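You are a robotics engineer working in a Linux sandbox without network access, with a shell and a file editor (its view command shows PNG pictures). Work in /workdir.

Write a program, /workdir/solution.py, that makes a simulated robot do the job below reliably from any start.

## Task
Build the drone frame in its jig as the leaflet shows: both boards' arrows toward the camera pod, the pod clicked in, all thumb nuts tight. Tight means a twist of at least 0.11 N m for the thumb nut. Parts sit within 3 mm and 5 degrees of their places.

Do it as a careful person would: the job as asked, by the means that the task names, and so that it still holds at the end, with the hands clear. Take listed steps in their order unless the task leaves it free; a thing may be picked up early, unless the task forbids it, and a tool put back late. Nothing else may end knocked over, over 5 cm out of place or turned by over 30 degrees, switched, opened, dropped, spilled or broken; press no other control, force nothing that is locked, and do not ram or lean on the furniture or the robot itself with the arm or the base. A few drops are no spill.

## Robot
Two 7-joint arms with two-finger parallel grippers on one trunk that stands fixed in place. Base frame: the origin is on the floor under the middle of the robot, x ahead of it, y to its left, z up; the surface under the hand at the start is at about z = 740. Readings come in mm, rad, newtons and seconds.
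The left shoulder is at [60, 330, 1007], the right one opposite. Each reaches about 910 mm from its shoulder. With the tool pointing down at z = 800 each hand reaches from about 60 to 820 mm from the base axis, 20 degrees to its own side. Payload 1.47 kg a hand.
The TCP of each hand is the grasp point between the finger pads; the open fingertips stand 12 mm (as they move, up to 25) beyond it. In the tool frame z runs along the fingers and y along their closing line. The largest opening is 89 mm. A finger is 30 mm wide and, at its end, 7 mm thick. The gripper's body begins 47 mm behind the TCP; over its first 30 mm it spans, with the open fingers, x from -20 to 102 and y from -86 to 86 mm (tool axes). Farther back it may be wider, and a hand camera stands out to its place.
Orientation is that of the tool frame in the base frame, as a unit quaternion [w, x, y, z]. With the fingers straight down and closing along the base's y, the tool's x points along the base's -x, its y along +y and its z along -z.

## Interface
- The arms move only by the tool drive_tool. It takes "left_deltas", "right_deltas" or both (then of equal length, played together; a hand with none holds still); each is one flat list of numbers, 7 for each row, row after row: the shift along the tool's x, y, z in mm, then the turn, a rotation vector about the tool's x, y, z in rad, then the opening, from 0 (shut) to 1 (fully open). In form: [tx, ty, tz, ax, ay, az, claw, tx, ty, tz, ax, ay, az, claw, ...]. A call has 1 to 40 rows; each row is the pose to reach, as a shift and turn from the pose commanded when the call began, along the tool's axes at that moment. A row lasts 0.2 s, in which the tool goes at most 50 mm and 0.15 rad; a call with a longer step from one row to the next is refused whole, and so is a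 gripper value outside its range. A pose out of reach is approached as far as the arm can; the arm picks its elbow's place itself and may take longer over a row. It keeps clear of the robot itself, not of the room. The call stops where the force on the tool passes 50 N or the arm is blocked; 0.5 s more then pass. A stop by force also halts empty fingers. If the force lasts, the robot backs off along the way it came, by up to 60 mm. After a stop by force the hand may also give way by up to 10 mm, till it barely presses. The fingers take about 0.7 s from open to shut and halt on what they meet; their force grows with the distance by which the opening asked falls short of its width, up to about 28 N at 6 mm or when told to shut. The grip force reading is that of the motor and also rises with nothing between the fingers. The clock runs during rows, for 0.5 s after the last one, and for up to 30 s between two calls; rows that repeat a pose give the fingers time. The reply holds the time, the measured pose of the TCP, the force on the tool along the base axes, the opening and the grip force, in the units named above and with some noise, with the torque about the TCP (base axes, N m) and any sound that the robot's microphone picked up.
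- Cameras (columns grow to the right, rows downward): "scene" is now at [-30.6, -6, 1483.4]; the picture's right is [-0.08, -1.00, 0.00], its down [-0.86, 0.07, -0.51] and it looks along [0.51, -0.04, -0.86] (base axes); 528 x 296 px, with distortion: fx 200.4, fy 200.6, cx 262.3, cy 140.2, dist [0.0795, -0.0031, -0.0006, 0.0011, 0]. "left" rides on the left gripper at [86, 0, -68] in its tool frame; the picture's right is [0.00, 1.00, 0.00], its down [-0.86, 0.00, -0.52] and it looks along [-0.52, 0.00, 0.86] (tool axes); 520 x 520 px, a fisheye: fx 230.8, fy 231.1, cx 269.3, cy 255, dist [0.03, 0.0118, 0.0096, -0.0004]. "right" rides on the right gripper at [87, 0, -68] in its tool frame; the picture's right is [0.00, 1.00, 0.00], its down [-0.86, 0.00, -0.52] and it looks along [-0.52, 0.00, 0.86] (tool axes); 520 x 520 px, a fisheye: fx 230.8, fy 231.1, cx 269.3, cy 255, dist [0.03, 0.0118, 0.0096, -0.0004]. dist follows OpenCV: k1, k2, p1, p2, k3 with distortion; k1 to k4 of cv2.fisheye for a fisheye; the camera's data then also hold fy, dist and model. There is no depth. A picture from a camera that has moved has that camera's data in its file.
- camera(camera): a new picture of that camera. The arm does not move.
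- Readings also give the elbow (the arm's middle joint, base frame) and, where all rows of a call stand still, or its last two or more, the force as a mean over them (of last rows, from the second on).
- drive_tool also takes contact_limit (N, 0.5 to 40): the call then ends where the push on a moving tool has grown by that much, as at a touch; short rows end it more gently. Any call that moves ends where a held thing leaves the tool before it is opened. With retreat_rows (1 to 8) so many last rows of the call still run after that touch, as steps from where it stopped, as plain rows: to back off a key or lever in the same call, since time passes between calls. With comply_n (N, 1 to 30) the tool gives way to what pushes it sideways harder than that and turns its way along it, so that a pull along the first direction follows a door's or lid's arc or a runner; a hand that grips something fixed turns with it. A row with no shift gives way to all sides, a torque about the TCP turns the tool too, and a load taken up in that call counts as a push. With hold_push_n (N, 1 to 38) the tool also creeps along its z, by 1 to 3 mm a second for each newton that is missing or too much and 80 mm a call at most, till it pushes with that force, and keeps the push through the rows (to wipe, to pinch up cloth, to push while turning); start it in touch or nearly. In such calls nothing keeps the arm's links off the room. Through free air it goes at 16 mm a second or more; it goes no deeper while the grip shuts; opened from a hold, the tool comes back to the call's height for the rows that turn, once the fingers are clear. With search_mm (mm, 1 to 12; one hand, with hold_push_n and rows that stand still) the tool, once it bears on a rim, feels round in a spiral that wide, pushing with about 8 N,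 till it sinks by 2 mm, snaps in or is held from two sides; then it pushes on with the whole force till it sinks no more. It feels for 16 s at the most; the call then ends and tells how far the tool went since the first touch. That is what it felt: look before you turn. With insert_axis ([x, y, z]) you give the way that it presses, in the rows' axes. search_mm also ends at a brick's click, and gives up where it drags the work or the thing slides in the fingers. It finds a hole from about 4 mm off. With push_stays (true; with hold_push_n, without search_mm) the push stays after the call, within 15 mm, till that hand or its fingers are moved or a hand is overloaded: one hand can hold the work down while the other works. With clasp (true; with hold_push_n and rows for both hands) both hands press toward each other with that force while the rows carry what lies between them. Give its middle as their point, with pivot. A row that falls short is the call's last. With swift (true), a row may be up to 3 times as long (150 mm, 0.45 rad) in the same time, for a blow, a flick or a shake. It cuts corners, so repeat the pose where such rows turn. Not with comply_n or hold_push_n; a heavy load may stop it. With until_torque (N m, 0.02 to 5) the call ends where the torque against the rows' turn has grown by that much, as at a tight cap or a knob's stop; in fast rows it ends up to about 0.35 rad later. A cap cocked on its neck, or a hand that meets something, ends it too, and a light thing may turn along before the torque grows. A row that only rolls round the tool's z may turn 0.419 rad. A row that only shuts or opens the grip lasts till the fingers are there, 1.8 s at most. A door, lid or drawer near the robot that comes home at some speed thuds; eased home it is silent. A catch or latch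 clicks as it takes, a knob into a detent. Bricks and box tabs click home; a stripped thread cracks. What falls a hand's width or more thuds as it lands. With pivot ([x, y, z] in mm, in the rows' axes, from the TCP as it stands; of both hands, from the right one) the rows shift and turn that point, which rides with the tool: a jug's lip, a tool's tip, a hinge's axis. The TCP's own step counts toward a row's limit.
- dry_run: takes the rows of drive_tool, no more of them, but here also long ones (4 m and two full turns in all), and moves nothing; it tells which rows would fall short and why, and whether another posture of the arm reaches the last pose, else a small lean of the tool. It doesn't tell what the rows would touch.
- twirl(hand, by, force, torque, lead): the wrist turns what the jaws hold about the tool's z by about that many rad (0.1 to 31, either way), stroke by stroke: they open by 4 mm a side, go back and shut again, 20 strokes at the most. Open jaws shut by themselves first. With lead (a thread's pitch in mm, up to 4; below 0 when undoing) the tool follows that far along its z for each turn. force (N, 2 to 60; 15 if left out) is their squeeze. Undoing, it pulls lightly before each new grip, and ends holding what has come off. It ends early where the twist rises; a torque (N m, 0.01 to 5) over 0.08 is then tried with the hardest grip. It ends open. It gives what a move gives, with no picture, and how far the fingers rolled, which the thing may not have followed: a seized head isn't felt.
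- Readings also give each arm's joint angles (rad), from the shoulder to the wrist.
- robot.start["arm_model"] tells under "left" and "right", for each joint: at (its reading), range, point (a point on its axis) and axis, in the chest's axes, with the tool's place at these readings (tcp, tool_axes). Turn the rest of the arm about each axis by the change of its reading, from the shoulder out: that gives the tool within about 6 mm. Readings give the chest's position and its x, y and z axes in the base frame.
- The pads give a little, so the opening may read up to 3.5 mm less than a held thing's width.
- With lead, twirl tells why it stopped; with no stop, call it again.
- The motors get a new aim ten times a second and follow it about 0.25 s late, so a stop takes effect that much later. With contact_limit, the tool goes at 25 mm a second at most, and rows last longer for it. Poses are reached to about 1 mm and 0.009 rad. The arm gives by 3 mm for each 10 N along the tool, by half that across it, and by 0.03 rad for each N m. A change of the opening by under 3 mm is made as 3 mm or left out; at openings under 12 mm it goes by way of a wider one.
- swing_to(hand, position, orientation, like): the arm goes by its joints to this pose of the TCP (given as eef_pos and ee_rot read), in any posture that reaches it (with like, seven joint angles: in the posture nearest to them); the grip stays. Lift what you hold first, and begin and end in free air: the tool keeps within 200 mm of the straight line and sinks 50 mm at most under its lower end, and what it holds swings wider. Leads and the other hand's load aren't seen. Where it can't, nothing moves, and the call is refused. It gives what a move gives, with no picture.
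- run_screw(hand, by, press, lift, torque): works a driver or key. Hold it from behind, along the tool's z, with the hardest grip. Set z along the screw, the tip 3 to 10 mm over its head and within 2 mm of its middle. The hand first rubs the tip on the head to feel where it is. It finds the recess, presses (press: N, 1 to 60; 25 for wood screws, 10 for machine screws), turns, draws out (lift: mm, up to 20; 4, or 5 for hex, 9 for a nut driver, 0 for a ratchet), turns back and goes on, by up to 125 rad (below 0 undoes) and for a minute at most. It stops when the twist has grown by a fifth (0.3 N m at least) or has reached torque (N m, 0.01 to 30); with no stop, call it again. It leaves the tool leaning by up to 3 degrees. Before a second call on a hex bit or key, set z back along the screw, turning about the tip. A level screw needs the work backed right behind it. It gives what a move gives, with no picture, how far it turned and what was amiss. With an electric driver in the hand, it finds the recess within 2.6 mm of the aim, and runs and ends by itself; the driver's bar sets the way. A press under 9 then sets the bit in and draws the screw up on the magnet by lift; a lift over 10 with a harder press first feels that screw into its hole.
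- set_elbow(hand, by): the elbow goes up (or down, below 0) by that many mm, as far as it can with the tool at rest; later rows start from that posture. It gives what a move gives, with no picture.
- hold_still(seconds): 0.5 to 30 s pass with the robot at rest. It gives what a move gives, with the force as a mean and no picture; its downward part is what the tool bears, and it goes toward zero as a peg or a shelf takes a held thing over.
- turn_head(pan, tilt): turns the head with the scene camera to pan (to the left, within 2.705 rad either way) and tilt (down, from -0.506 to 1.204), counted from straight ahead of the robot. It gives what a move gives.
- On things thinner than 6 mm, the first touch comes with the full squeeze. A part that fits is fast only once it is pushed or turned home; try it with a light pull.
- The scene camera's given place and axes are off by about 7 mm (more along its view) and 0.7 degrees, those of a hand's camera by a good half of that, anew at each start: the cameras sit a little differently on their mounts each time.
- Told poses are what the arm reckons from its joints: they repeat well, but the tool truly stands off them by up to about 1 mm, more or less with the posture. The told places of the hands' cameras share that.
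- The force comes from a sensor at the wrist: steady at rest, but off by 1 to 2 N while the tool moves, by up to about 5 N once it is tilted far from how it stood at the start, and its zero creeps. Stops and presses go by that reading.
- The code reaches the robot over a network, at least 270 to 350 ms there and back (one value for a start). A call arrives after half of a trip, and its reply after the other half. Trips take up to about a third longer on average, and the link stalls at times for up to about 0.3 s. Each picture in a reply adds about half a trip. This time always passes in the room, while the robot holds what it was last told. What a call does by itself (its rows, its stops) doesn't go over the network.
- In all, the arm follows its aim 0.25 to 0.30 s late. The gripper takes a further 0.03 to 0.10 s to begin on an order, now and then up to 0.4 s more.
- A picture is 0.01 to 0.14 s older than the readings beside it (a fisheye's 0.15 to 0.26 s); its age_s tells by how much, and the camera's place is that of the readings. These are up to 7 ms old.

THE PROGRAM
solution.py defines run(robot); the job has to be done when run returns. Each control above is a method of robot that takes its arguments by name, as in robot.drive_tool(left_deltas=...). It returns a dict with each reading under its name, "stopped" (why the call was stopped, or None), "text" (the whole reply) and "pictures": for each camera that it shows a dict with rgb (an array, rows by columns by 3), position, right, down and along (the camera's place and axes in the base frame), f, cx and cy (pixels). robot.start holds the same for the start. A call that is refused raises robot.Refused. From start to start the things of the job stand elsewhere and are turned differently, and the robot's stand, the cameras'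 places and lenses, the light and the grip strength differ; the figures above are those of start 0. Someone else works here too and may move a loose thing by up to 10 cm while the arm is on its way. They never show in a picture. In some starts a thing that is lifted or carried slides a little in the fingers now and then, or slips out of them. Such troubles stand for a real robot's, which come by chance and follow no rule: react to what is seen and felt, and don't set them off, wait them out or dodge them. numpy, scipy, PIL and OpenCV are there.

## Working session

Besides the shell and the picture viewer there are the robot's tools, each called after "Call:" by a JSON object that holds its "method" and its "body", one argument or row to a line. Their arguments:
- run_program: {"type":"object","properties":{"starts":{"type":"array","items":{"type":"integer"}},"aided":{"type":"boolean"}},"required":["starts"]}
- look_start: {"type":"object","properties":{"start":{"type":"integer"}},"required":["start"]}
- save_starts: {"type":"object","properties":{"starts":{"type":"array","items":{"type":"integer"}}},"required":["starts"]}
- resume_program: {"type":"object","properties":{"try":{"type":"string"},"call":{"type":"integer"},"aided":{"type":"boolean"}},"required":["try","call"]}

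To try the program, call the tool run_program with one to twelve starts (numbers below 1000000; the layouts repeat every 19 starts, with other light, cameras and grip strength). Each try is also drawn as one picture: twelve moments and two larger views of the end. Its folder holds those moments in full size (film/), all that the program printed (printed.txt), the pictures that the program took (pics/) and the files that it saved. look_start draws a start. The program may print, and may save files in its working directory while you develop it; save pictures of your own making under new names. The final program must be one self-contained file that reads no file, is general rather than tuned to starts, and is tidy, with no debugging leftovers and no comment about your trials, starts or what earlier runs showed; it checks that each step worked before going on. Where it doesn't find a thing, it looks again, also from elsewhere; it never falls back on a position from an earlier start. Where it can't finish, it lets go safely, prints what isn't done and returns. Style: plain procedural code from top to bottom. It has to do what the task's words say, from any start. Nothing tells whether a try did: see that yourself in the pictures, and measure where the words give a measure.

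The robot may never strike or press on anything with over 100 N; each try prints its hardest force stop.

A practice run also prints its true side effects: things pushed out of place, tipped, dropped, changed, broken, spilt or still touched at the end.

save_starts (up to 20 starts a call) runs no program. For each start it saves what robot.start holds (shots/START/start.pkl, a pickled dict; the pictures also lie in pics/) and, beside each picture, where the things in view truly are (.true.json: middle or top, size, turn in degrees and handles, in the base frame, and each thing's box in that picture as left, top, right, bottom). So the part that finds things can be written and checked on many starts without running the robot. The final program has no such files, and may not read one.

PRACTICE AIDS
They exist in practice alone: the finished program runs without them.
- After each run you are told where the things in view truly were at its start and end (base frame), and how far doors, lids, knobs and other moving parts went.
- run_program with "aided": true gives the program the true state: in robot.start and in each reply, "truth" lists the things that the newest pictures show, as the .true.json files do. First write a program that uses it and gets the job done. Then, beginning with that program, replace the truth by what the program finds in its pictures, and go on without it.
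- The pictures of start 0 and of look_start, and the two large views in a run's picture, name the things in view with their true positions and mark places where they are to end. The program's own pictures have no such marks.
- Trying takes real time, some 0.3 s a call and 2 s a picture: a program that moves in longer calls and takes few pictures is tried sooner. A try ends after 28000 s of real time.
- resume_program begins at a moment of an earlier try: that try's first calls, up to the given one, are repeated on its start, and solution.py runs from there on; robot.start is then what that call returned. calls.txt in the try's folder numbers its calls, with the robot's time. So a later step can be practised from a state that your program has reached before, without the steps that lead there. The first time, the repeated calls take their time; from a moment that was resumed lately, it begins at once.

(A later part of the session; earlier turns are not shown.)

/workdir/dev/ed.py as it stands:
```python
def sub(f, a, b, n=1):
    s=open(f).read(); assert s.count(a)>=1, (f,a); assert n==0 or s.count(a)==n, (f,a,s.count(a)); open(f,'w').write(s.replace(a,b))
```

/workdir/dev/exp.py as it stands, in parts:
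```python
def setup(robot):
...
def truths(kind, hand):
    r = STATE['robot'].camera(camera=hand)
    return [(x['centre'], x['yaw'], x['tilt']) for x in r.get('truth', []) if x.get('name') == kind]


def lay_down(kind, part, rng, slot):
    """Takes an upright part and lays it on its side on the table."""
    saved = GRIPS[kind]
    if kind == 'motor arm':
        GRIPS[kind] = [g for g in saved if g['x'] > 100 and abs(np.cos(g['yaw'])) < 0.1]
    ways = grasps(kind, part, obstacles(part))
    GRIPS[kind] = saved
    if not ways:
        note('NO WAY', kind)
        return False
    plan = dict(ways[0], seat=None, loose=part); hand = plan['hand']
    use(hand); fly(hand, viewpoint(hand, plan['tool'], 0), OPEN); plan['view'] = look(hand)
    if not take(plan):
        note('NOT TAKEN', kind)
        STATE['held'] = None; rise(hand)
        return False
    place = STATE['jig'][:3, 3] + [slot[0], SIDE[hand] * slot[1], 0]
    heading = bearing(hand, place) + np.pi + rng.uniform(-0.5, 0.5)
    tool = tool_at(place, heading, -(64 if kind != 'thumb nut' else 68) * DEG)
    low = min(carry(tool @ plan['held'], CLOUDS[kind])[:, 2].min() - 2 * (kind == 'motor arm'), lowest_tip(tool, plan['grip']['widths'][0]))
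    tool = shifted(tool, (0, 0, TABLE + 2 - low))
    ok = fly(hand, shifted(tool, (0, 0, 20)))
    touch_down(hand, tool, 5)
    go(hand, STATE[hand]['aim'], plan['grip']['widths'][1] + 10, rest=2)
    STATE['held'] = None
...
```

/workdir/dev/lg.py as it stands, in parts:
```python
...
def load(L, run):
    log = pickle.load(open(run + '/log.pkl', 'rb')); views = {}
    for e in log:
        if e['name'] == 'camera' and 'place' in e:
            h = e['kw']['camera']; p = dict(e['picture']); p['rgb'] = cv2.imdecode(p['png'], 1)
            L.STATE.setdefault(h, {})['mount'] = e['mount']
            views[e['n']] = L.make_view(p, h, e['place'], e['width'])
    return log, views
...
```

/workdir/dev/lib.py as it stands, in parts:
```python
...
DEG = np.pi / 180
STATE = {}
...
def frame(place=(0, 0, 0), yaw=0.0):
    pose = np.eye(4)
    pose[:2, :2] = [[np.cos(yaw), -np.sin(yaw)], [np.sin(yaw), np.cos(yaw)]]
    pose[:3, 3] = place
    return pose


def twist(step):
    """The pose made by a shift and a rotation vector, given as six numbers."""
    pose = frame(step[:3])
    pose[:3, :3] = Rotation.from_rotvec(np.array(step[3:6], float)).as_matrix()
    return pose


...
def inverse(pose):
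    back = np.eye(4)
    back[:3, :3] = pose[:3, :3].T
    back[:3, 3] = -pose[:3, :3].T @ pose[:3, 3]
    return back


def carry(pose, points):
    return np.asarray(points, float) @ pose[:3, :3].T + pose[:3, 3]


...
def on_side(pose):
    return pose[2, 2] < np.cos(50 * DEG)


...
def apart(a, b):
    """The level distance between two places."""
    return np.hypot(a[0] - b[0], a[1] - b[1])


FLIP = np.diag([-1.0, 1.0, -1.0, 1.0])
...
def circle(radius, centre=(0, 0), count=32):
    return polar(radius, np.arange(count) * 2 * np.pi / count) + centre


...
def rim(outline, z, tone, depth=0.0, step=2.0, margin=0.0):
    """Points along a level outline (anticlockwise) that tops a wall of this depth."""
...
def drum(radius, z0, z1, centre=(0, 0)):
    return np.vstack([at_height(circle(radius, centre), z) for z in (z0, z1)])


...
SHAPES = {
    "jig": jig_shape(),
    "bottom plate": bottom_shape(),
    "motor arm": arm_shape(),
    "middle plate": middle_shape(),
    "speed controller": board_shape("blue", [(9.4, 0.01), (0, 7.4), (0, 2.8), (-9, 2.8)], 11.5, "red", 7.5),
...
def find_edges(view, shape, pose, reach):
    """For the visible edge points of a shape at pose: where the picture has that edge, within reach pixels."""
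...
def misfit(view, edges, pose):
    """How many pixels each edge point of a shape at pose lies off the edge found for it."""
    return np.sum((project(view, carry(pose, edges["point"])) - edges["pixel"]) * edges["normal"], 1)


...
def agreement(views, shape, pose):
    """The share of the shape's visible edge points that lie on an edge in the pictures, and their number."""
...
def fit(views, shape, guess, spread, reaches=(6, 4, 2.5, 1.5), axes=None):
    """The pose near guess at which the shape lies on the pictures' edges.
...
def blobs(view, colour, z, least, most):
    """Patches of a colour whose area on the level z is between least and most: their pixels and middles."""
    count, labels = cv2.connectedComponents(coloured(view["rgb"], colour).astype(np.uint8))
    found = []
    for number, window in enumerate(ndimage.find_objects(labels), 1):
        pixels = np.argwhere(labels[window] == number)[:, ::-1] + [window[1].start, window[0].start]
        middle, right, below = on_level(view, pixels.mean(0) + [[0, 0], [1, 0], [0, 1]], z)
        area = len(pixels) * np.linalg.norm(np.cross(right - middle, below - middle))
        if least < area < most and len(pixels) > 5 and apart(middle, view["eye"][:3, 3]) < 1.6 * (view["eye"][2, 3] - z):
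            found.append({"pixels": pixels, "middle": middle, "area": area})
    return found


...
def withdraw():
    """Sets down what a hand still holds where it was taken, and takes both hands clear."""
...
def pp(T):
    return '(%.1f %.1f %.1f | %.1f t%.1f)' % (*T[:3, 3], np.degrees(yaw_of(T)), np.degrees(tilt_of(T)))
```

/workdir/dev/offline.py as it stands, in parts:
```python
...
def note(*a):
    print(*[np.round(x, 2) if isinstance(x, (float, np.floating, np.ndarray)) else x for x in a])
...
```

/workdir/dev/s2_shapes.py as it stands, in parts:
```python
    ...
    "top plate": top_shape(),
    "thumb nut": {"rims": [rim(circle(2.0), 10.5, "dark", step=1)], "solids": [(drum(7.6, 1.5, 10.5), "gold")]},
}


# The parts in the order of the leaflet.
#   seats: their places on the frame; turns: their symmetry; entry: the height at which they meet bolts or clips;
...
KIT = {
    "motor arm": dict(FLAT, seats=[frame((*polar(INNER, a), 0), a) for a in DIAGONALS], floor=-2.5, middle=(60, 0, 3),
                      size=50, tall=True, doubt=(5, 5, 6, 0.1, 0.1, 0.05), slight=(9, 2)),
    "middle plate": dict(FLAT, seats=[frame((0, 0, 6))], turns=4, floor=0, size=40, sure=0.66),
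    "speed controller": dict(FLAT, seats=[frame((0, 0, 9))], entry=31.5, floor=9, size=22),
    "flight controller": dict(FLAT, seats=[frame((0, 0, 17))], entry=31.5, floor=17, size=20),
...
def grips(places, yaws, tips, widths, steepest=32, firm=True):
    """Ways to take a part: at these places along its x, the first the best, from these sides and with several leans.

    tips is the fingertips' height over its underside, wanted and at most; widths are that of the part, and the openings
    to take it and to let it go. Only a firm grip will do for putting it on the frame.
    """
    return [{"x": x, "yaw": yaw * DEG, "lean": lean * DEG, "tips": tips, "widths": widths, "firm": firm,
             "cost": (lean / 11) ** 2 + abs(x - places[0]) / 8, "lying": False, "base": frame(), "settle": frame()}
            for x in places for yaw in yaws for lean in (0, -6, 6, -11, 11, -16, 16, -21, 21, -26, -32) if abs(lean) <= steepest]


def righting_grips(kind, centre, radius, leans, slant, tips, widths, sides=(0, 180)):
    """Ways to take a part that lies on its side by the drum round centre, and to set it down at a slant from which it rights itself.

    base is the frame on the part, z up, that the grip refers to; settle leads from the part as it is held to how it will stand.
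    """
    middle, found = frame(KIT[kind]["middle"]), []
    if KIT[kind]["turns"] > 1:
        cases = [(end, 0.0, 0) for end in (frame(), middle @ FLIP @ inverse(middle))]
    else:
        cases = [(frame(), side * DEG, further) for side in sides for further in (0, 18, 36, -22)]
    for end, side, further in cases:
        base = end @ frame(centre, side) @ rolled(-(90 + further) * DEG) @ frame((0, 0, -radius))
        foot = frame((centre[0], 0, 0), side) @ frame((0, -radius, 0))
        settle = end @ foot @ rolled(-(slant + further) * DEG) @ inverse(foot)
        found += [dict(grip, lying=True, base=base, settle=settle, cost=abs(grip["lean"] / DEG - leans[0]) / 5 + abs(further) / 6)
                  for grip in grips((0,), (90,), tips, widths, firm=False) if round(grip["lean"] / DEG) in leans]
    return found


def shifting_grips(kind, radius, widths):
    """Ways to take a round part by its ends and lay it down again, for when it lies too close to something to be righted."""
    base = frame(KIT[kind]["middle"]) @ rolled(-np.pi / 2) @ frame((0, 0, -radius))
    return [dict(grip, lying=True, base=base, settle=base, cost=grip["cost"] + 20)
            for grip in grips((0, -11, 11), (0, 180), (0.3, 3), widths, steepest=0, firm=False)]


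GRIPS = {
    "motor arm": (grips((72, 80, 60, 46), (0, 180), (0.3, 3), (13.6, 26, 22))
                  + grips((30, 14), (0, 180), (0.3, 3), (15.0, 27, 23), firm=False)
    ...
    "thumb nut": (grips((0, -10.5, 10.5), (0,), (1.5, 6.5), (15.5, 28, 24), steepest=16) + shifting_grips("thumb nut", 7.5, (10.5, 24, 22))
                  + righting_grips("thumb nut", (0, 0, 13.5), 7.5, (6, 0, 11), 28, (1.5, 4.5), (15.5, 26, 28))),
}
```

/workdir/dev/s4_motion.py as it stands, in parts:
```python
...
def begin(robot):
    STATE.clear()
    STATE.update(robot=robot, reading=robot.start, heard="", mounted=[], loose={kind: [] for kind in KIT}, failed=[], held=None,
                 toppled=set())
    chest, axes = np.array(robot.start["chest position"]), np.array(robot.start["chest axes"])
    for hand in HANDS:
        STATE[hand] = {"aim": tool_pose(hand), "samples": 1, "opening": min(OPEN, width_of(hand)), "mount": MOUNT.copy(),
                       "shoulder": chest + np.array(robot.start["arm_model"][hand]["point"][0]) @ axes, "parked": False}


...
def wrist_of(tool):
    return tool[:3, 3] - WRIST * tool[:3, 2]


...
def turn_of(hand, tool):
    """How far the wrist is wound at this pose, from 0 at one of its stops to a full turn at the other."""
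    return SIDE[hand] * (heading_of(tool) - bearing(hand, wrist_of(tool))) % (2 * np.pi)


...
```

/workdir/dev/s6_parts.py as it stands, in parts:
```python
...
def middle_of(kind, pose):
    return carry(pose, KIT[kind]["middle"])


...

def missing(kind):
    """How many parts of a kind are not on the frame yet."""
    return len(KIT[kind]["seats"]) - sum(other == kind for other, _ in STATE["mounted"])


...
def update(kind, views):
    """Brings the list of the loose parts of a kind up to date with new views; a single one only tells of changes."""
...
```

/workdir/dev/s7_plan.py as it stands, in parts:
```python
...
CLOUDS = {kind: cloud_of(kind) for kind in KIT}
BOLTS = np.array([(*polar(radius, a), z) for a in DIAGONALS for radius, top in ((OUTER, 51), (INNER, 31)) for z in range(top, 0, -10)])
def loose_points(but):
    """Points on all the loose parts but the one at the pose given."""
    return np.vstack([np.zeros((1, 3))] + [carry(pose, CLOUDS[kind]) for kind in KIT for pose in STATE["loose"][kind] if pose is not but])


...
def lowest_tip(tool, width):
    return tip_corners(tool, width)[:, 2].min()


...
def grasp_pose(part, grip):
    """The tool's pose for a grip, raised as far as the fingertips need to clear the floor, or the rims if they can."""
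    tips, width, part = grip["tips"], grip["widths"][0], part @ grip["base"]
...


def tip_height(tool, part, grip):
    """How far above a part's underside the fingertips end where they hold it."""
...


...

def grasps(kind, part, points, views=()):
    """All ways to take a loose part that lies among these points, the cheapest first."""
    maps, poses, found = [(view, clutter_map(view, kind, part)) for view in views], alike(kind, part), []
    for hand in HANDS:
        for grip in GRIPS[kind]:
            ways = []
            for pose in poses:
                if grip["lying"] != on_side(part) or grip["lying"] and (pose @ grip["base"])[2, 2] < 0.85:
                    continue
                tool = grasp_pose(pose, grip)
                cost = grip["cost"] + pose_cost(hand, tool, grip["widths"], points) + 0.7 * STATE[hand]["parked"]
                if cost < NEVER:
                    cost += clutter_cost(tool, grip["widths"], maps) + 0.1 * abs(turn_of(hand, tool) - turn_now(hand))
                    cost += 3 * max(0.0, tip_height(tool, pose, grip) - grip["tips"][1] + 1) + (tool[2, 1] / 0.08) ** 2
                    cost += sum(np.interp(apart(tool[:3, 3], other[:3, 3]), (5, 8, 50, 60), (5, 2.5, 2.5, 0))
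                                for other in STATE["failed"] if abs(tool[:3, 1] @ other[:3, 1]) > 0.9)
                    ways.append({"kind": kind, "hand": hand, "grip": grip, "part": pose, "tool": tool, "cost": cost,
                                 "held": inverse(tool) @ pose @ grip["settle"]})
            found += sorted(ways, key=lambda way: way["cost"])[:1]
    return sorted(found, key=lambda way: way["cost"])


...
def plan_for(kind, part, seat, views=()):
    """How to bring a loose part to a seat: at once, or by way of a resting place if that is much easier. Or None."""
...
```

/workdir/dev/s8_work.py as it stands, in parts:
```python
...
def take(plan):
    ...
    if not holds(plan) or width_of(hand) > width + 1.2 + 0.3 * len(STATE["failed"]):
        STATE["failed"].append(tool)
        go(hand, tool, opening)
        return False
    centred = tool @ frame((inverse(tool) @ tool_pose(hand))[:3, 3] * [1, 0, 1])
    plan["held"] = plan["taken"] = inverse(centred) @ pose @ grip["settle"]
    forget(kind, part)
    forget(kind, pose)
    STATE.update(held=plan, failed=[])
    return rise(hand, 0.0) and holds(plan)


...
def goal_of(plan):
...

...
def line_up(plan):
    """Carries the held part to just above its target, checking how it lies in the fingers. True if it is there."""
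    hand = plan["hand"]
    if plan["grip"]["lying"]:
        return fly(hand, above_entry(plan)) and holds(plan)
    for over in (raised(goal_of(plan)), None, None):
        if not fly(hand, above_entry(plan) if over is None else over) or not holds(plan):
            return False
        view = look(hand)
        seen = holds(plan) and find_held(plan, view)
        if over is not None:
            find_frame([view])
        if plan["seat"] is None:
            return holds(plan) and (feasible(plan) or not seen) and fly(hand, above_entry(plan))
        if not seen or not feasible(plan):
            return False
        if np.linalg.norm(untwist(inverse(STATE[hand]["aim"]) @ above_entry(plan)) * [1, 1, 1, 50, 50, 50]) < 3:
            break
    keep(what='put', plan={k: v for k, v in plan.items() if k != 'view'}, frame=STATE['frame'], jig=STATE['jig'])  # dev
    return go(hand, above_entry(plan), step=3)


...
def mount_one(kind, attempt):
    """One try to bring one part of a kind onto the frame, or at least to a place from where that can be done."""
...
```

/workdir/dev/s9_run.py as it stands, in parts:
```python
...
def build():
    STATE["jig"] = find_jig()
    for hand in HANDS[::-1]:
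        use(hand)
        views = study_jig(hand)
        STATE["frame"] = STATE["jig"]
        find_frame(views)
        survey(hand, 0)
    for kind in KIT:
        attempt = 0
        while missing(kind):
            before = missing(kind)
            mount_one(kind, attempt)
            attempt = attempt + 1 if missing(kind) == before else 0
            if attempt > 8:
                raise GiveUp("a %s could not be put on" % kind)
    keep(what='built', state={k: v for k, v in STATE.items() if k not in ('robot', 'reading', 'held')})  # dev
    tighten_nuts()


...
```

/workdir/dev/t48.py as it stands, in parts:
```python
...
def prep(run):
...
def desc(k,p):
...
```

```bash
cd /workdir/dev; cat > t54.py <<'E'
import lib as L, lg, numpy as np, sys, viz, cv2, glob, os, pickle
out=[]
for run in sorted(glob.glob('/workdir/runs/02[0-9]_*'))+sorted(glob.glob('/workdir/runs/019_*')):
    if not os.path.exists(run+'/log.pkl'): continue
    log,views=lg.load(L,run)
    cams=sorted(views)
    last=None
    for e in log:
        if e['name']=='keep' and e.get('what')=='seen' and e['kind']=='thumb nut':
            n=max(c for c in cams if c<=e['n'])
            out.append(dict(run=os.path.basename(run),n=n,what='lying' if L.on_side(e['pose']) else 'hover',view=views[n],pose=e['pose'],first=views[max(c for c in cams if c<n)]))
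        if e['name']=='keep' and e.get('what')=='put' and e['plan']['kind']=='thumb nut':
            ns=[c for c in cams if c<=e['n']][-2:]
            for n in ns:
                if views[n]['width']<18:
                    out.append(dict(run=os.path.basename(run),n=n,what='hand',view=views[n],pose=views[n]['tool']@e['plan']['taken']))
pickle.dump(out,open('/workdir/tmp/nuts.pkl','wb'))
print(len(out))
E
OMP_NUM_THREADS=1 python3 t54.py
```

```text
173
```

```bash
cd /workdir/dev; cat > t55.py <<'E'
import lib as L, numpy as np, pickle, lg, viz, cv2
D=pickle.load(open('/workdir/tmp/nuts.pkl','rb'))
hole=L.rim(L.circle(2.0),10.5,'dark',step=1)
UP=L.SHAPES['thumb nut']
import sys
R=float(sys.argv[1]); H=float(sys.argv[2])
FL={'rims':[hole],'solids':[(np.vstack([L.drum(7.6,0,10.5-H),L.drum(R,10.5-H,10.5)]),'gold')]}
def score(view,sh,pose,what):
    doubt=(3,3,1.5,0,0,0) if what!='hand' else (2,0.5,2,0.01,0.03,0)
    p=L.fit([view],sh,pose,doubt,(4,2.5,1.5))
    e=L.find_edges(view,sh,p,3.0); m=np.abs(L.misfit(view,e,p))
    return np.mean(np.where(e['found'],np.minimum(m,1.5),1.5)), L.agreement([view],sh,p)[0], p
rows=[]
for d in D:
    if d['what']=='lying': continue
    a=score(d['view'],UP,d['pose'],d['what']); b=score(d['view'],FL,d['pose'],d['what'])
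    rows.append((d['what'],a[0]-b[0],d['run'],d['n'],a[0],b[0],a[1],b[1],a[2][2,3]-d['pose'][2,3],b[2][2,3]-d['pose'][2,3]))
for w in ('hover','hand'):
    r=sorted([x for x in rows if x[0]==w],key=lambda x:-x[1])
    print(w,len(r),'median',np.median([x[1] for x in r]))
    for x in r[:9]: print('  %.2f %s %d up %.2f fl %.2f | %.2f %.2f dz %.1f %.1f'%x[1:])
E
OMP_NUM_THREADS=1 python3 t55.py 6.8 1.5;  OMP_NUM_THREADS=1 python3 t55.py 6.5 1.5
```

```text
hover 77 median -0.19352403276954963
  0.14 029_start3 123 up 0.35 fl 0.21 | 0.85 1.00 dz 0.0 0.3
  -0.00 022_start51 469 up 1.37 fl 1.37 | 0.09 0.11 dz -0.3 -0.2
  -0.04 020_start49 393 up 0.33 fl 0.37 | 0.96 0.96 dz -0.4 -0.2
  -0.05 026_start1 175 up 0.94 fl 0.99 | 0.44 0.42 dz 0.4 0.6
  -0.10 027_start5 317 up 0.22 fl 0.32 | 1.00 0.92 dz 0.2 0.5
  -0.10 021_start46 435 up 0.19 fl 0.29 | 1.00 0.92 dz -0.4 -0.1
  -0.11 021_start46 413 up 0.20 fl 0.31 | 1.00 0.92 dz -0.5 -0.2
  -0.11 022_start52 392 up 0.23 fl 0.34 | 1.00 0.91 dz -0.2 0.1
  -0.11 021_start47 402 up 0.19 fl 0.30 | 1.00 0.94 dz 0.2 0.5
hand 87 median -0.270981177588543
  0.75 021_start45 511 up 1.36 fl 0.61 | 0.09 0.70 dz -0.1 -2.6
  0.61 021_start45 508 up 1.36 fl 0.76 | 0.09 0.58 dz 1.0 -2.4
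  0.34 029_start3 133 up 0.62 fl 0.27 | 0.65 1.00 dz 0.7 0.4
  0.24 029_start3 136 up 0.66 fl 0.42 | 0.67 0.97 dz -0.1 0.4
  0.04 020_start49 403 up 0.49 fl 0.45 | 0.88 0.85 dz -0.4 -0.3
  0.01 021_start46 442 up 0.62 fl 0.61 | 0.76 0.73 dz 0.7 -0.2
  -0.03 022_start52 422 up 0.37 fl 0.40 | 0.94 0.91 dz 0.6 -0.1
  -0.05 021_start47 412 up 0.38 fl 0.43 | 0.94 0.88 dz -0.4 -0.3
  -0.06 022_start52 399 up 0.45 fl 0.52 | 0.82 0.82 dz 0.3 -0.3
hover 77 median -0.19873502557957604
  0.18 029_start3 123 up 0.35 fl 0.17 | 0.85 1.00 dz 0.0 0.6
  -0.00 022_start51 469 up 1.37 fl 1.37 | 0.09 0.11 dz -0.3 -0.2
  -0.07 020_start49 393 up 0.33 fl 0.39 | 0.96 0.91 dz -0.4 0.0
  -0.07 026_start1 175 up 0.94 fl 1.01 | 0.44 0.40 dz 0.4 0.6
  -0.09 021_start46 435 up 0.19 fl 0.28 | 1.00 0.92 dz -0.4 0.2
  -0.10 021_start46 413 up 0.20 fl 0.31 | 1.00 0.91 dz -0.5 0.1
  -0.11 022_start52 392 up 0.23 fl 0.33 | 1.00 0.91 dz -0.2 0.4
  -0.12 027_start5 317 up 0.22 fl 0.34 | 1.00 0.91 dz 0.2 0.8
  -0.13 029_start5 149 up 0.26 fl 0.38 | 1.00 0.85 dz -0.4 0.2
hand 87 median -0.3176249523902239
  0.77 021_start45 511 up 1.36 fl 0.59 | 0.09 0.70 dz -0.1 -2.1
  0.66 021_start45 508 up 1.36 fl 0.70 | 0.09 0.58 dz 1.0 -1.8
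  0.41 029_start3 133 up 0.62 fl 0.21 | 0.65 1.00 dz 0.7 1.0
  0.36 029_start3 136 up 0.66 fl 0.30 | 0.67 1.00 dz -0.1 0.6
  0.05 020_start49 403 up 0.49 fl 0.43 | 0.88 0.94 dz -0.4 -0.1
  0.00 021_start46 442 up 0.62 fl 0.62 | 0.76 0.73 dz 0.7 -0.2
  -0.05 021_start47 412 up 0.38 fl 0.43 | 0.94 0.88 dz -0.4 -0.2
  -0.08 022_start52 422 up 0.37 fl 0.45 | 0.94 0.88 dz 0.6 0.5
  -0.08 022_start52 399 up 0.45 fl 0.54 | 0.82 0.73 dz 0.3 0.1
```

```bash
cd /workdir/dev; mkdir -p bak2; cp s[0-9]_*.py bak2/; cp exp.py exp_flip0.py; cat > e1.py <<'E'
from ed import sub
sub('s2_shapes.py', '''"solids": [(drum(7.6, 1.5, 10.5), "gold")]},
}
''', '''"solids": [(drum(7.6, 1.5, 10.5), "gold")]},
    "nut's underside": {"rims": [rim(circle(2.0), 12, "dark", step=1)],
                        "solids": [(np.vstack([drum(7.6, 1.5, 10.5), drum(6.5, 10.5, 12)]), "gold")]},
}
''')
sub('s2_shapes.py', '"lying": False, "base"', '"stance": "foot", "base"')
sub('s2_shapes.py', 'found += [dict(grip, lying=True, base=base, settle=settle,', 'found += [dict(grip, stance="side", base=base, settle=settle,')
sub('s2_shapes.py', 'return [dict(grip, lying=True, base=base, settle=base,', 'return [dict(grip, stance="side", base=base, settle=base,')
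sub('s2_shapes.py', '''    middle, found = frame(KIT[kind]["middle"]), []
    if KIT[kind]["turns"] > 1:
        cases = [(end, 0.0, 0) for end in (frame(), middle @ FLIP @ inverse(middle))]
''', '''    found = []
    if KIT[kind]["turns"] > 1:
        cases = [(end, 0.0, 0) for end in (frame(), end_for_end(kind))]
''')
sub('s2_shapes.py', '''def righting_grips(''', '''def end_for_end(kind):
    """Turns a round part over about its middle."""
    return frame(KIT[kind]["middle"]) @ FLIP @ inverse(frame(KIT[kind]["middle"]))


def righting_grips(''')
sub('s2_shapes.py', '''GRIPS = {
''', '''def toppling_grips(radius, widths):
    """Ways to take a nut that stands on its head, and to set it down so far over that it falls on its side."""
    settle = frame((radius, 0, 1.5)) @ twist([0, 0, 0, 0, -70 * DEG, 0]) @ frame((4.5, 0, 0))
    return [dict(grip, stance="head", settle=settle) for grip in grips((-10.5, 0), (0,), (2, 6.5), widths, steepest=11, firm=False)]


GRIPS = {
''')
sub('s2_shapes.py', '''(1.5, 4.5), (15.5, 26, 28))),''', '''(1.5, 4.5), (15.5, 26, 28))
                  + toppling_grips(7.5, (15.5, 28, 28))),''')
sub('s4_motion.py', "toppled=set())", "toppled=set(), collar=None)")
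sub('s6_parts.py', '''def missing(kind):''', '''def shows_collar(view, nut):
    """The way that a nut's collar points if that end, which belongs underneath, faces the camera. Else None."""
    if carry(inverse(nut), view["eye"][:3, 3])[2] < 0:
        nut = nut @ end_for_end("thumb nut")
    errors = []
    for shape in (SHAPES["thumb nut"], SHAPES["nut's underside"]):
        pose = fit([view], shape, nut, (3, 3, 2.5, 0, 0, 0), (4, 2.5, 1.5))
        edges = find_edges(view, shape, pose, 3.0)
        errors.append(np.sum(np.minimum(np.abs(misfit(view, edges, pose)) + 2 * ~edges["found"], 1.5)) / max(len(edges["found"]), 1))
    note('  collar', np.array(errors))  # dev
    return nut[:3, 2] if errors[1] < min(errors[0], 0.6) else None


def missing(kind):''')
sub('s7_plan.py', '''def grasps(kind, part, points, views=()):''', '''def suits(kind, grip, pose):
    """Whether a grip is meant for a part that lies in this pose, and will not leave a nut with its collar on top."""
    known = STATE["collar"] and apart(STATE["collar"][0], middle_of(kind, pose)) < 9
    collar = STATE["collar"][1] if known else np.zeros(3)
    if not on_side(pose):
        return grip["stance"] == ("head" if collar[2] > 0.7 else "foot")
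    return grip["stance"] == "side" and (pose @ grip["base"])[2, 2] > 0.85 and (pose @ grip["settle"])[:3, 2] @ collar < 0.5


def grasps(kind, part, points, views=()):''')
sub('s7_plan.py', '''                if grip["lying"] != on_side(part) or grip["lying"] and (pose @ grip["base"])[2, 2] < 0.85:
''', '''                if not suits(kind, grip, pose):
''')
sub('s8_work.py', '''    if plan["grip"]["lying"]:
''', '''    if plan["grip"]["stance"] != "foot":
''')
sub('s8_work.py', '''        return False
    tool = grasp_pose(pose, grip)
''', '''        return False
    collar = shows_collar(views[1], pose) if kind == "thumb nut" and kind in STATE["toppled"] else None
    if collar is not None:
        STATE["collar"] = (middle_of(kind, pose), collar)
        if not suits(kind, grip, pose):
            return False
    tool = grasp_pose(pose, grip)
''')
sub('s8_work.py', "STATE.update(held=plan, failed=[])", "STATE.update(held=plan, failed=[], collar=None)")
sub('s9_run.py', "if attempt > 8:", "if attempt > 11:")
E
python3 e1.py; grep -n "lying" s[0-9]_*.py t16.py t52.py; cat mkexp.sh offline.py; cat t52.py
```

```text
cd /workdir; cat dev/s[0-9]_*.py > dev/body.py; cat dev/body.py dev/exp.py dev/log.py > solution.py; cat dev/body.py dev/offline.py > dev/lib.py

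np.set_printoptions(precision=2, suppress=True, linewidth=200)
def note(*a):
    print(*[np.round(x, 2) if isinstance(x, (float, np.floating, np.ndarray)) else x for x in a])
def keep(**kw):
    pass
def pp(T):
    return '(%.1f %.1f %.1f | %.1f t%.1f)' % (*T[:3, 3], np.degrees(yaw_of(T)), np.degrees(tilt_of(T)))
from t48 import *
for run,ns,k,c in [('026_start0',(243,246),'motor arm',(598,230,751)),('026_start3',(243,246),'motor arm',(467,121,751)),('026_start0',(129,132),'spacer',(518,-250,751)),('026_start5',(74,77),'spacer',(759,-189,745)),('022_start53',(74,),'motor arm',(701,54,751)),
      ('026_start0',(176,179),'thumb nut',(451,-232,753)),('026_start3',(197,200),'thumb nut',(587,-187,747)),('026_start5',(176,179),'thumb nut',(493,-224,753)),('026_start1',(197,200),'camera pod',(501,-325,769)),('026_start0',(221,224),'flight controller',(378,-147,750)),('026_start5',(212,215),'flight controller',(556,-259,757)),('026_start1',(303,306),'middle plate',(454,44,762))]:
    log,views=prep(run); vs=[views[n] for n in ns]; t=time.time()
    L.update(k,vs); t1=time.time()-t
    p=min(L.STATE['loose'][k],key=lambda p:L.apart(L.middle_of(k,p),c),default=None)
    if p is None: print(run,k,'none'); continue
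    t=time.time(); plan=L.plan_for(k,p,L.KIT[k]['seats'][0],vs[:1])
    if plan is None: print(run,k,desc(k,p),'no plan'); continue
    g=L.goal_of(plan)
    print(run,k,desc(k,p),plan['hand'],'lean',round(plan['grip']['lean']/L.DEG),'w',plan['grip']['widths'][0],'cost %.1f'%plan['cost'],'tips %.1f'%L.tip_height(plan['tool'],plan['part'],plan['grip']),'tool',L.pp(plan['tool']),'goal',L.pp(g),'wrist',L.wrist_of(g).round(),'turn %.1f'%L.turn_of(plan['hand'],g),'lift %.1f'%(g[2,3]-(L.STATE['frame']@plan['target']@L.inverse(plan['held']))[2,3]),'%.1fs %.1fs'%(t1,time.time()-t))
```

```bash
cd /workdir/dev; cat > e2.py <<'E'
from ed import sub
sub('s4_motion.py', "collar=None)", "collar=np.zeros((2, 3)))")
sub('s8_work.py', "collar=None)", "collar=np.zeros((2, 3)))")
sub('s6_parts.py', '''def shows_collar(view, nut):
    """The way that a nut's collar points if that end, which belongs underneath, faces the camera. Else None."""
''', '''def find_collar(view, nut):
    """The way that a nut's collar points: the end that belongs underneath, for it takes the thread."""
''')
sub('s6_parts.py', "return nut[:3, 2] if errors[1] < min(errors[0], 0.6) else None", "return nut[:3, 2] if errors[1] < min(errors[0], 0.6) else -nut[:3, 2]")
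sub('s7_plan.py', '''def suits(kind, grip, pose):
    """Whether a grip is meant for a part that lies in this pose, and will not leave a nut with its collar on top."""
    known = STATE["collar"] and apart(STATE["collar"][0], middle_of(kind, pose)) < 9
    collar = STATE["collar"][1] if known else np.zeros(3)
''', '''def collar_of(kind, pose):
    """The way that the collar of a nut at this pose was seen to point, or zero."""
    place, way = STATE["collar"]
    return way * (kind == "thumb nut" and apart(place, middle_of(kind, pose)) < 9)


def suits(kind, grip, pose):
    """Whether a grip is meant for a part that lies in this pose, and will not leave a nut with its collar on top."""
    collar = collar_of(kind, pose)
''')
sub('s8_work.py', '''    collar = shows_collar(views[1], pose) if kind == "thumb nut" and kind in STATE["toppled"] else None
    if collar is not None:
        STATE["collar"] = (middle_of(kind, pose), collar)
''', '''    if kind == "thumb nut" and kind in STATE["toppled"] and not collar_of(kind, pose).any():
        STATE["collar"] = (middle_of(kind, pose), find_collar(views[1], pose))
''')
E
python3 e2.py
sed -n '1,19p' exp_flip0.py > exp.py
cat >> exp.py <<'E'

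def run(robot):
    rng = setup(robot)
    kind = 'thumb nut'
    G = globals()
    def built_obstacles(but=None):
        built = np.vstack([BOLTS] + [carry(seat, CLOUDS[k]) for k in KIT if k != kind for seat in KIT[k]['seats']] + [carry(seat, CLOUDS[k]) for k, seat in STATE['mounted']])
        return np.vstack([loose_points(but), carry(STATE["frame"], built)])
    G['obstacles'] = built_obstacles
    STATE['toppled'].add(kind)
    real_collar, real_next = find_collar, next_task
    focus = {}
    def nearest(k):
        if not STATE['loose'][k]:
            return None
        if focus.get('place') is None:
            return real_next(k)
        part = min(STATE['loose'][k], key=lambda p: apart(p[:3, 3], focus['place']))
        seats = [s for s in KIT[k]['seats'] if not any(s is t for _, t in STATE['mounted'])]
        plan = plan_for(k, part, seats[0])
        return plan and (plan, part, seats[0])
    G['next_task'] = nearest
    real_deliver, real_take = deliver, take
    def deliver_(plan):
        ok = real_deliver(plan)
        focus['place'] = (STATE['frame'] @ plan['target'])[:3, 3]
        focus['lies'] = max(0, focus['lies'] - 1)
        note('DELIVERED', ok, plan['grip']['stance'], focus['place'], min(truths(kind, plan['hand']), key=lambda t: apart(t[0], focus['place']), default=None))
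        return ok
    def take_(plan):
        focus['place'] = plan['loose'][:3, 3]
        return real_take(plan)
    G['deliver'], G['take'] = deliver_, take_
    def collar_(view, nut):
        way = real_collar(view, nut)
        note('  way', way, 'lie' * (focus['lies'] > 0), min(truths(kind, view['hand']), key=lambda t: apart(t[0], nut[:3, 3]), default=None))
        return -way if focus['lies'] else way
    G['find_collar'] = collar_
    for lies in (2, 1, 2):
        focus.update(place=None, lies=lies)
        before = missing(kind)
        note('NUT', lies)
        for attempt in range(12):
            mount_one(kind, attempt)
            if missing(kind) < before:
                break
    withdraw()
E
sh mkexp.sh; cat > t56.py <<'E'
from t48 import *
log,views=prep('029_start3'); k='thumb nut'
vs=[views[120],views[123]]
L.update(k,vs)
for p in L.STATE['loose'][k]: print(desc(k,p))
p=min(L.STATE['loose'][k],key=lambda p:L.apart(L.middle_of(k,p),(653,-115)))
L.STATE['collar']=(L.middle_of(k,p),L.find_collar(vs[1],p)); print(L.STATE['collar'])
for kk in L.KIT:
    if kk!=k: L.STATE['mounted']+=[(kk,s) for s in L.KIT[kk]['seats']]
t=time.time(); plan=L.plan_for(k,p,L.KIT[k]['seats'][0],vs[:1]); g=L.goal_of(plan)
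print(plan['hand'],plan['grip']['stance'],'x',plan['grip']['x'],'lean',round(plan['grip']['lean']/L.DEG),'cost %.1f'%plan['cost'],'tips %.1f'%L.tip_height(plan['tool'],plan['part'],plan['grip']),'tool',L.pp(plan['tool']),'goal',L.pp(g),'wrist',L.wrist_of(g).round(),'turn %.1f'%L.turn_of(plan['hand'],g),'lift %.1f'%(g[2,3]-(L.STATE['frame']@plan['target']@L.inverse(plan['held']))[2,3]),time.time()-t)
real=g@L.inverse(plan['tool'])@plan['part']
print(L.pp(real), L.carry(real,L.SHAPES["nut's underside"]['solids'][0][0])[:,2].min(), (L.STATE['frame']@plan['target'])[:3,3], L.lowest_tip(g,15.5))
for run,n,c in [('029_start0',(108,111),(601,-65)),('029_start1',(92,95),(706,-151)),('029_start5',(85,88),(486,-147)),('029_start5',(127,130),(481,-134))]:
    log,views=prep(run); vs=[views[i] for i in n]; L.update(k,vs)
    p=min(L.STATE['loose'][k],key=lambda p:L.apart(L.middle_of(k,p),c)); print(desc(k,p), L.find_collar(vs[1],p), vs[1]['eye'][:3,3]-p[:3,3])
E
cat t48.py | head -30; OMP_NUM_THREADS=1 python3 t56.py
```

```text
import lib as L, lg, numpy as np, cv2, viz, sys, pickle, time
from multiprocessing import Pool
class R: pass
def prep(run):
    r=R(); r.start=pickle.load(open('/workdir/shots/%d/start.pkl'%(int(run.split('start')[1])%19),'rb')); L.begin(r)
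    log,views=lg.load(L,'/workdir/runs/'+run)
    jig=[e['jig'] for e in log if e['name']=='camera' and e.get('jig') is not None][-1]
    L.STATE['jig']=L.STATE['frame']=jig
    L.STATE['toppled']=set(L.KIT)
    return log,views
def desc(k,p):
    return '(%.0f %.0f %.0f y%.0f t%.0f)'%(*L.middle_of(k,p),np.degrees(L.yaw_of(p)),np.degrees(np.arccos(np.clip(p[2,2],-1,1))))
if __name__=='__main__':
    cases=[('026_start0',(243,246),'motor arm',(598,230,751)),('026_start3',(243,246),'motor arm',(467,121,751)),('026_start0',(129,132),'spacer',(518,-250,751)),('026_start5',(74,77),'spacer',(759,-189,745)),('022_start53',(74,),'motor arm',(701,54,751)),
      ('026_start0',(176,179),'thumb nut',(451,-232,753)),('026_start3',(176,179),'thumb nut',(587,-187,747)),('026_start3',(197,200),'thumb nut',(587,-187,747)),('026_start5',(176,179),'thumb nut',(493,-224,753))]
    ims=[]
    for run,ns,k,c in cases:
        log,views=prep(run)
        for group in [[n] for n in ns]+[list(ns)]*(len(ns)>1):
            vs=[views[n] for n in group]; t=time.time()
            ps=L.sightings(k,vs); p=min(ps,key=lambda p:L.apart(L.middle_of(k,p),c),default=None)
            print(run,group,k,c,[(desc(k,q),round(L.agreement(vs,L.SHAPES[k],q)[0],2)) for q in ps],'%.1fs'%(time.time()-t))
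            if p is not None and len(group)==1: ims.append(viz.draw(L,vs[0],[(k,p)],crop=200 if 'arm' in k else 70,sc=2 if 'arm' in k else 5))
    viz.sheet(ims,5,'/workdir/tmp/a.png',320)
(653 -115 744 y-0 t0)
(633 -17 747 y-152 t90)
  collar [0.35 0.17]
(array([ 653.05, -115.03,  743.75]), array([ 0., -0.,  1.]))
right head x -10.5 lean 11 cost 21.9 tips 5.6 tool (637.8 -115.0 767.8 | 180.0 t11.0) goal (379.1 -49.9 780.9 | -0.0 t59.0) wrist [167. -50. 908.] turn 4.3 lift 0.0 1.8004999160766602
(402.1 -49.9 756.3 | 180.0 t70.0) 749.6749055356927 [393.59 -49.89 749.77] 755.2204094365595
  collar [0.15 0.46]
(596 -67 747 y111 t90) [ 0.93  0.36 -0.  ] [-84.18 -42.17 117.64]
  collar [0.19 0.49]
(707 -152 746 y55 t90) [ 0.82 -0.58  0.  ] [-72.31  62.15 117.23]
  collar [0.19 0.52]
(488 -147 747 y111 t90) [ 0.93  0.36 -0.  ] [-81.72 -36.37 106.38]
  collar [0.28 0.46]
(480 -135 748 y-37 t90) [ 0.6  0.8 -0. ] [-71.42 -93.14 110.43]
```

```bash
cd /workdir/dev; python3 - <<'E'
from ed import sub
sub('s2_shapes.py', "widths, steepest=11, firm=False)]\n\n\nGRIPS", "widths, steepest=6, firm=False)]\n\n\nGRIPS")
E
sh mkexp.sh; OMP_NUM_THREADS=1 python3 t56.py | head -7; python3 -m pyflakes ../solution.py
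```

```text
(653 -115 744 y-0 t0)
(633 -17 747 y-152 t90)
  collar [0.35 0.17]
(array([ 653.05, -115.03,  743.75]), array([ 0., -0.,  1.]))
right head x -10.5 lean 6 cost 22.8 tips 4.3 tool (640.4 -111.6 766.8 | 165.0 t6.0) goal (379.2 -49.9 778.6 | -0.0 t64.0) wrist [157. -50. 887.] turn 4.4 lift 0.0 1.4908387660980225
(402.1 -49.9 756.3 | -180.0 t70.0) 749.6749055356928 [393.59 -49.89 749.77] 754.1533630532324
  collar [0.15 0.46]
python3.13: No module named pyflakes
```

Call:
{"method": "run_program", "body": {
  "starts": [0,1,3,5],
  "aided": true
}}

```text
start 0: the program ran to its end; ended at 673 s after 352 calls; force stops 0; side effects: kf nut4 on the floor; picture: runs/030_start0/film.png
truly, at the start (base frame, mm): motor arm middle [459.0, 372.0, 772.0], turned 0.0 degrees; motor arm middle [459.0, 314.0, 772.0], turned 0.0 degrees; motor arm middle [586.0, 238.0, 759.0], turned -73.0 degrees; motor arm middle [459.0, 198.0, 772.0], turned 0.0 degrees; middle plate middle [318.0, 215.0, 755.0], turned -90.0 degrees; top plate middle [318.0, 332.0, 756.0], turned -90.0 degrees; speed controller middle [318.0, -210.0, 757.0], turned -90.0 degrees; flight controller middle [318.0, -292.0, 757.0], turned -90.0 degrees; spacer middle [554.0, -316.0, 754.0], turned -164.0 degrees; spacer middle [508.0, -143.0, 754.0], turned -92.0 degrees; spacer middle [587.0, -167.0, 754.0], turned -20.0 degrees; spacer middle [607.0, -214.0, 754.0], turned -113.0 degrees; thumb nut middle [255.0, -242.0, 745.0], turned -139.0 degrees; thumb nut middle [405.0, -145.0, 745.0], turned -20.0 degrees; thumb nut middle [420.0, -277.0, 751.0], turned 47.0 degrees; thumb nut middle [406.0, -342.0, 751.0], turned -34.0 degrees
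truly, at the end (base frame, mm): motor arm middle [459.0, 372.0, 772.0], turned 0.0 degrees; motor arm middle [459.0, 314.0, 772.0], turned 0.0 degrees; motor arm middle [586.0, 238.0, 759.0], turned -73.0 degrees; motor arm middle [459.0, 198.0, 772.0], turned 0.0 degrees; middle plate middle [318.0, 215.0, 755.0], turned -90.0 degrees; top plate middle [318.0, 332.0, 756.0], turned -90.0 degrees; speed controller middle [318.0, -210.0, 757.0], turned -90.0 degrees; flight controller middle [318.0, -292.0, 757.0], turned -90.0 degrees; spacer middle [508.0, -143.0, 754.0], turned -92.0 degrees; spacer middle [587.0, -167.0, 754.0], turned -20.0 degrees; thumb nut middle [397.0, -32.0, 802.0], turned -173.0 degrees; thumb nut middle [397.0, 34.0, 802.0], turned 158.0 degrees; thumb nut middle [463.0, -32.0, 802.0], turned 142.0 degrees; camera pod middle [386.0, -219.0, 766.0], turned 113.0 degrees; large kit tray middle [400.0, 285.0, 747.0], turned -90.0 degrees; hardware tray middle [400.0, -262.0, 748.0], turned -90.0 degrees
real 943 s, began 18:03:14

start 1: the program ran to its end; ended at 720 s after 359 calls; force stops 0; side effects: none; picture: runs/030_start1/film.png
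truly, at the start (base frame, mm): motor arm middle [564.0, 275.0, 772.0], turned -4.0 degrees; motor arm middle [560.0, 217.0, 772.0], turned -4.0 degrees; motor arm middle [556.0, 159.0, 772.0], turned -4.0 degrees; motor arm middle [568.0, 74.0, 772.0], turned 21.0 degrees; middle plate middle [412.0, 128.0, 755.0], turned -94.0 degrees; top plate middle [420.0, 245.0, 756.0], turned -94.0 degrees; speed controller middle [418.0, -310.0, 757.0], turned -90.0 degrees; flight controller middle [418.0, -392.0, 757.0], turned -90.0 degrees; spacer middle [638.0, -248.0, 754.0], turned 132.0 degrees; spacer middle [656.0, -451.0, 754.0], turned -8.0 degrees; spacer middle [574.0, -304.0, 759.0], turned 97.0 degrees; spacer middle [638.0, -284.0, 754.0], turned 96.0 degrees; thumb nut middle [497.0, -308.0, 751.0], turned 75.0 degrees; thumb nut middle [344.0, -487.0, 745.0], turned -84.0 degrees; thumb nut middle [521.0, -546.0, 745.0], turned 114.0 degrees; thumb nut middle [360.0, -356.0, 745.0], turned 120.0 degrees
truly, at the end (base frame, mm): motor arm middle [564.0, 275.0, 772.0], turned -4.0 degrees; motor arm middle [560.0, 217.0, 772.0], turned -4.0 degrees; motor arm middle [556.0, 159.0, 772.0], turned -4.0 degrees; motor arm middle [568.0, 74.0, 772.0], turned 21.0 degrees; middle plate middle [412.0, 128.0, 755.0], turned -94.0 degrees; top plate middle [420.0, 245.0, 756.0], turned -94.0 degrees; speed controller middle [418.0, -310.0, 757.0], turned -90.0 degrees; flight controller middle [418.0, -392.0, 757.0], turned -90.0 degrees; spacer middle [638.0, -248.0, 754.0], turned 132.0 degrees; spacer middle [574.0, -304.0, 759.0], turned 97.0 degrees; spacer middle [638.0, -284.0, 754.0], turned 96.0 degrees; thumb nut middle [496.0, -68.0, 802.0],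 turned 107.0 degrees; thumb nut middle [496.0, -134.0, 802.0], turned 100.0 degrees; thumb nut middle [444.0, -98.0, 755.0], turned -82.0 degrees; camera pod middle [536.0, -490.0, 762.0], turned 66.0 degrees; hardware tray middle [500.0, -362.0, 748.0], turned -90.0 degrees
real 1020 s, began 18:03:15

start 3: the program ran to its end; ended at 729 s after 381 calls; force stops 0; side effects: none; picture: runs/030_start3/film.png
truly, at the start (base frame, mm): motor arm middle [506.0, 319.0, 772.0], turned -1.0 degrees; motor arm middle [505.0, 261.0, 772.0], turned -1.0 degrees; motor arm middle [503.0, 203.0, 772.0], turned -1.0 degrees; motor arm middle [647.0, 145.0, 759.0], turned 108.0 degrees; middle plate middle [361.0, 166.0, 755.0], turned -91.0 degrees; top plate middle [364.0, 283.0, 756.0], turned -91.0 degrees; speed controller middle [368.0, -260.0, 757.0], turned -90.0 degrees; flight controller middle [368.0, -342.0, 757.0], turned -90.0 degrees; spacer middle [664.0, -197.0, 754.0], turned -86.0 degrees; spacer middle [659.0, -282.0, 754.0], turned 151.0 degrees; spacer middle [607.0, -324.0, 754.0], turned -164.0 degrees; spacer middle [639.0, -248.0, 754.0], turned 74.0 degrees; thumb nut middle [476.0, -233.0, 751.0], turned -32.0 degrees; thumb nut middle [420.0, -273.0, 751.0], turned -166.0 degrees; thumb nut middle [294.0, -341.0, 745.0], turned 88.0 degrees; thumb nut middle [444.0, -339.0, 751.0], turned 123.0 degrees
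truly, at the end (base frame, mm): motor arm middle [506.0, 319.0, 772.0], turned -1.0 degrees; motor arm middle [505.0, 261.0, 772.0], turned -1.0 degrees; motor arm middle [503.0, 203.0, 772.0], turned -1.0 degrees; motor arm middle [647.0, 145.0, 759.0], turned 108.0 degrees; middle plate middle [361.0, 166.0, 755.0], turned -91.0 degrees; top plate middle [364.0, 283.0, 756.0], turned -91.0 degrees; speed controller middle [368.0, -260.0, 757.0], turned -90.0 degrees; flight controller middle [368.0, -342.0, 757.0], turned -90.0 degrees; spacer middle [664.0, -197.0, 754.0], turned -86.0 degrees; spacer middle [659.0, -282.0, 754.0], turned 151.0 degrees; spacer middle [607.0, -324.0, 754.0], turned -164.0 degrees; spacer middle [639.0, -248.0, 754.0], turned 74.0 degrees; thumb nut middle [448.0, -17.0, 802.0], turned -68.0 degrees; thumb nut middle [513.0, -83.0, 802.0], turned 23.0 degrees; thumb nut middle [447.0, -83.0, 802.0], turned 22.0 degrees; thumb nut middle [444.0, -339.0, 751.0], turned 123.0 degrees
real 1052 s, began 18:03:14

start 5: the program crashed; ended at 501 s after 279 calls; force stops 0; side effects: kf nut1 is still touched; picture: runs/030_start5/film.png
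truly, at the start (base frame, mm): motor arm middle [659.0, 322.0, 772.0], turned 0.0 degrees; motor arm middle [659.0, 264.0, 772.0], turned 0.0 degrees; motor arm middle [659.0, 206.0, 772.0], turned 0.0 degrees; motor arm middle [772.0, 112.0, 767.0], turned 27.0 degrees; middle plate middle [518.0, 165.0, 755.0], turned -90.0 degrees; top plate middle [518.0, 282.0, 756.0], turned -90.0 degrees; speed controller middle [524.0, -248.0, 757.0], turned -88.0 degrees; flight controller middle [526.0, -330.0, 757.0], turned -88.0 degrees; spacer middle [681.0, -230.0, 759.0], turned -74.0 degrees; spacer middle [684.0, -330.0, 759.0], turned -110.0 degrees; spacer middle [802.0, -355.0, 754.0], turned -83.0 degrees; thumb nut middle [590.0, -431.0, 745.0], turned -61.0 degrees; thumb nut middle [570.0, -216.0, 751.0], turned -136.0 degrees; thumb nut middle [522.0, -432.0, 745.0], turned 154.0 degrees; thumb nut middle [705.0, -435.0, 745.0], turned -93.0 degrees; camera pod middle [605.0, -335.0, 766.0], turned 82.0 degrees
truly, at the end (base frame, mm): motor arm middle [659.0, 322.0, 772.0], turned 0.0 degrees; motor arm middle [659.0, 264.0, 772.0], turned 0.0 degrees; motor arm middle [659.0, 206.0, 772.0], turned 0.0 degrees; motor arm middle [772.0, 112.0, 767.0], turned 27.0 degrees; middle plate middle [518.0, 165.0, 755.0], turned -90.0 degrees; top plate middle [518.0, 282.0, 756.0], turned -90.0 degrees; speed controller middle [524.0, -248.0, 757.0], turned -88.0 degrees; flight controller middle [526.0, -330.0, 757.0], turned -88.0 degrees; spacer middle [681.0, -230.0, 759.0], turned -74.0 degrees; spacer middle [684.0, -330.0, 759.0], turned -110.0 degrees; spacer middle [832.0, -217.0, 754.0], turned 164.0 degrees; spacer middle [802.0, -355.0, 754.0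], turned -83.0 degrees; thumb nut middle [435.0, -103.0, 897.0], turned -16.0 degrees; thumb nut middle [570.0, -216.0, 751.0], turned -136.0 degrees; thumb nut middle [597.0, -16.0, 802.0], turned 132.0 degrees; thumb nut middle [705.0, -435.0, 745.0], turned -93.0 degrees
real 735 s, began 18:03:14
Traceback (most recent call last):
  File "solution.py", line 1938, in run
    _run(_Logged(robot))
    ~~~~^^^^^^^^^^^^^^^^
  File "solution.py", line 1888, in run
    mount_one(kind, attempt)
    ~~~~~~~~~^^^^^^^^^^^^^^^
  File "solution.py", line 1627, in mount_one
    delivered = taken and deliver(plan)
                          ~~~~~~~^^^^^^
  File "solution.py", line 1869, in deliver_
    ok = real_deliver(plan)
  File "solution.py", line 1575, in deliver
    raise GiveUp("the %s could not be put down" % plan["kind"])
<run_path>.GiveUp: the thumb nut could not be put down
```

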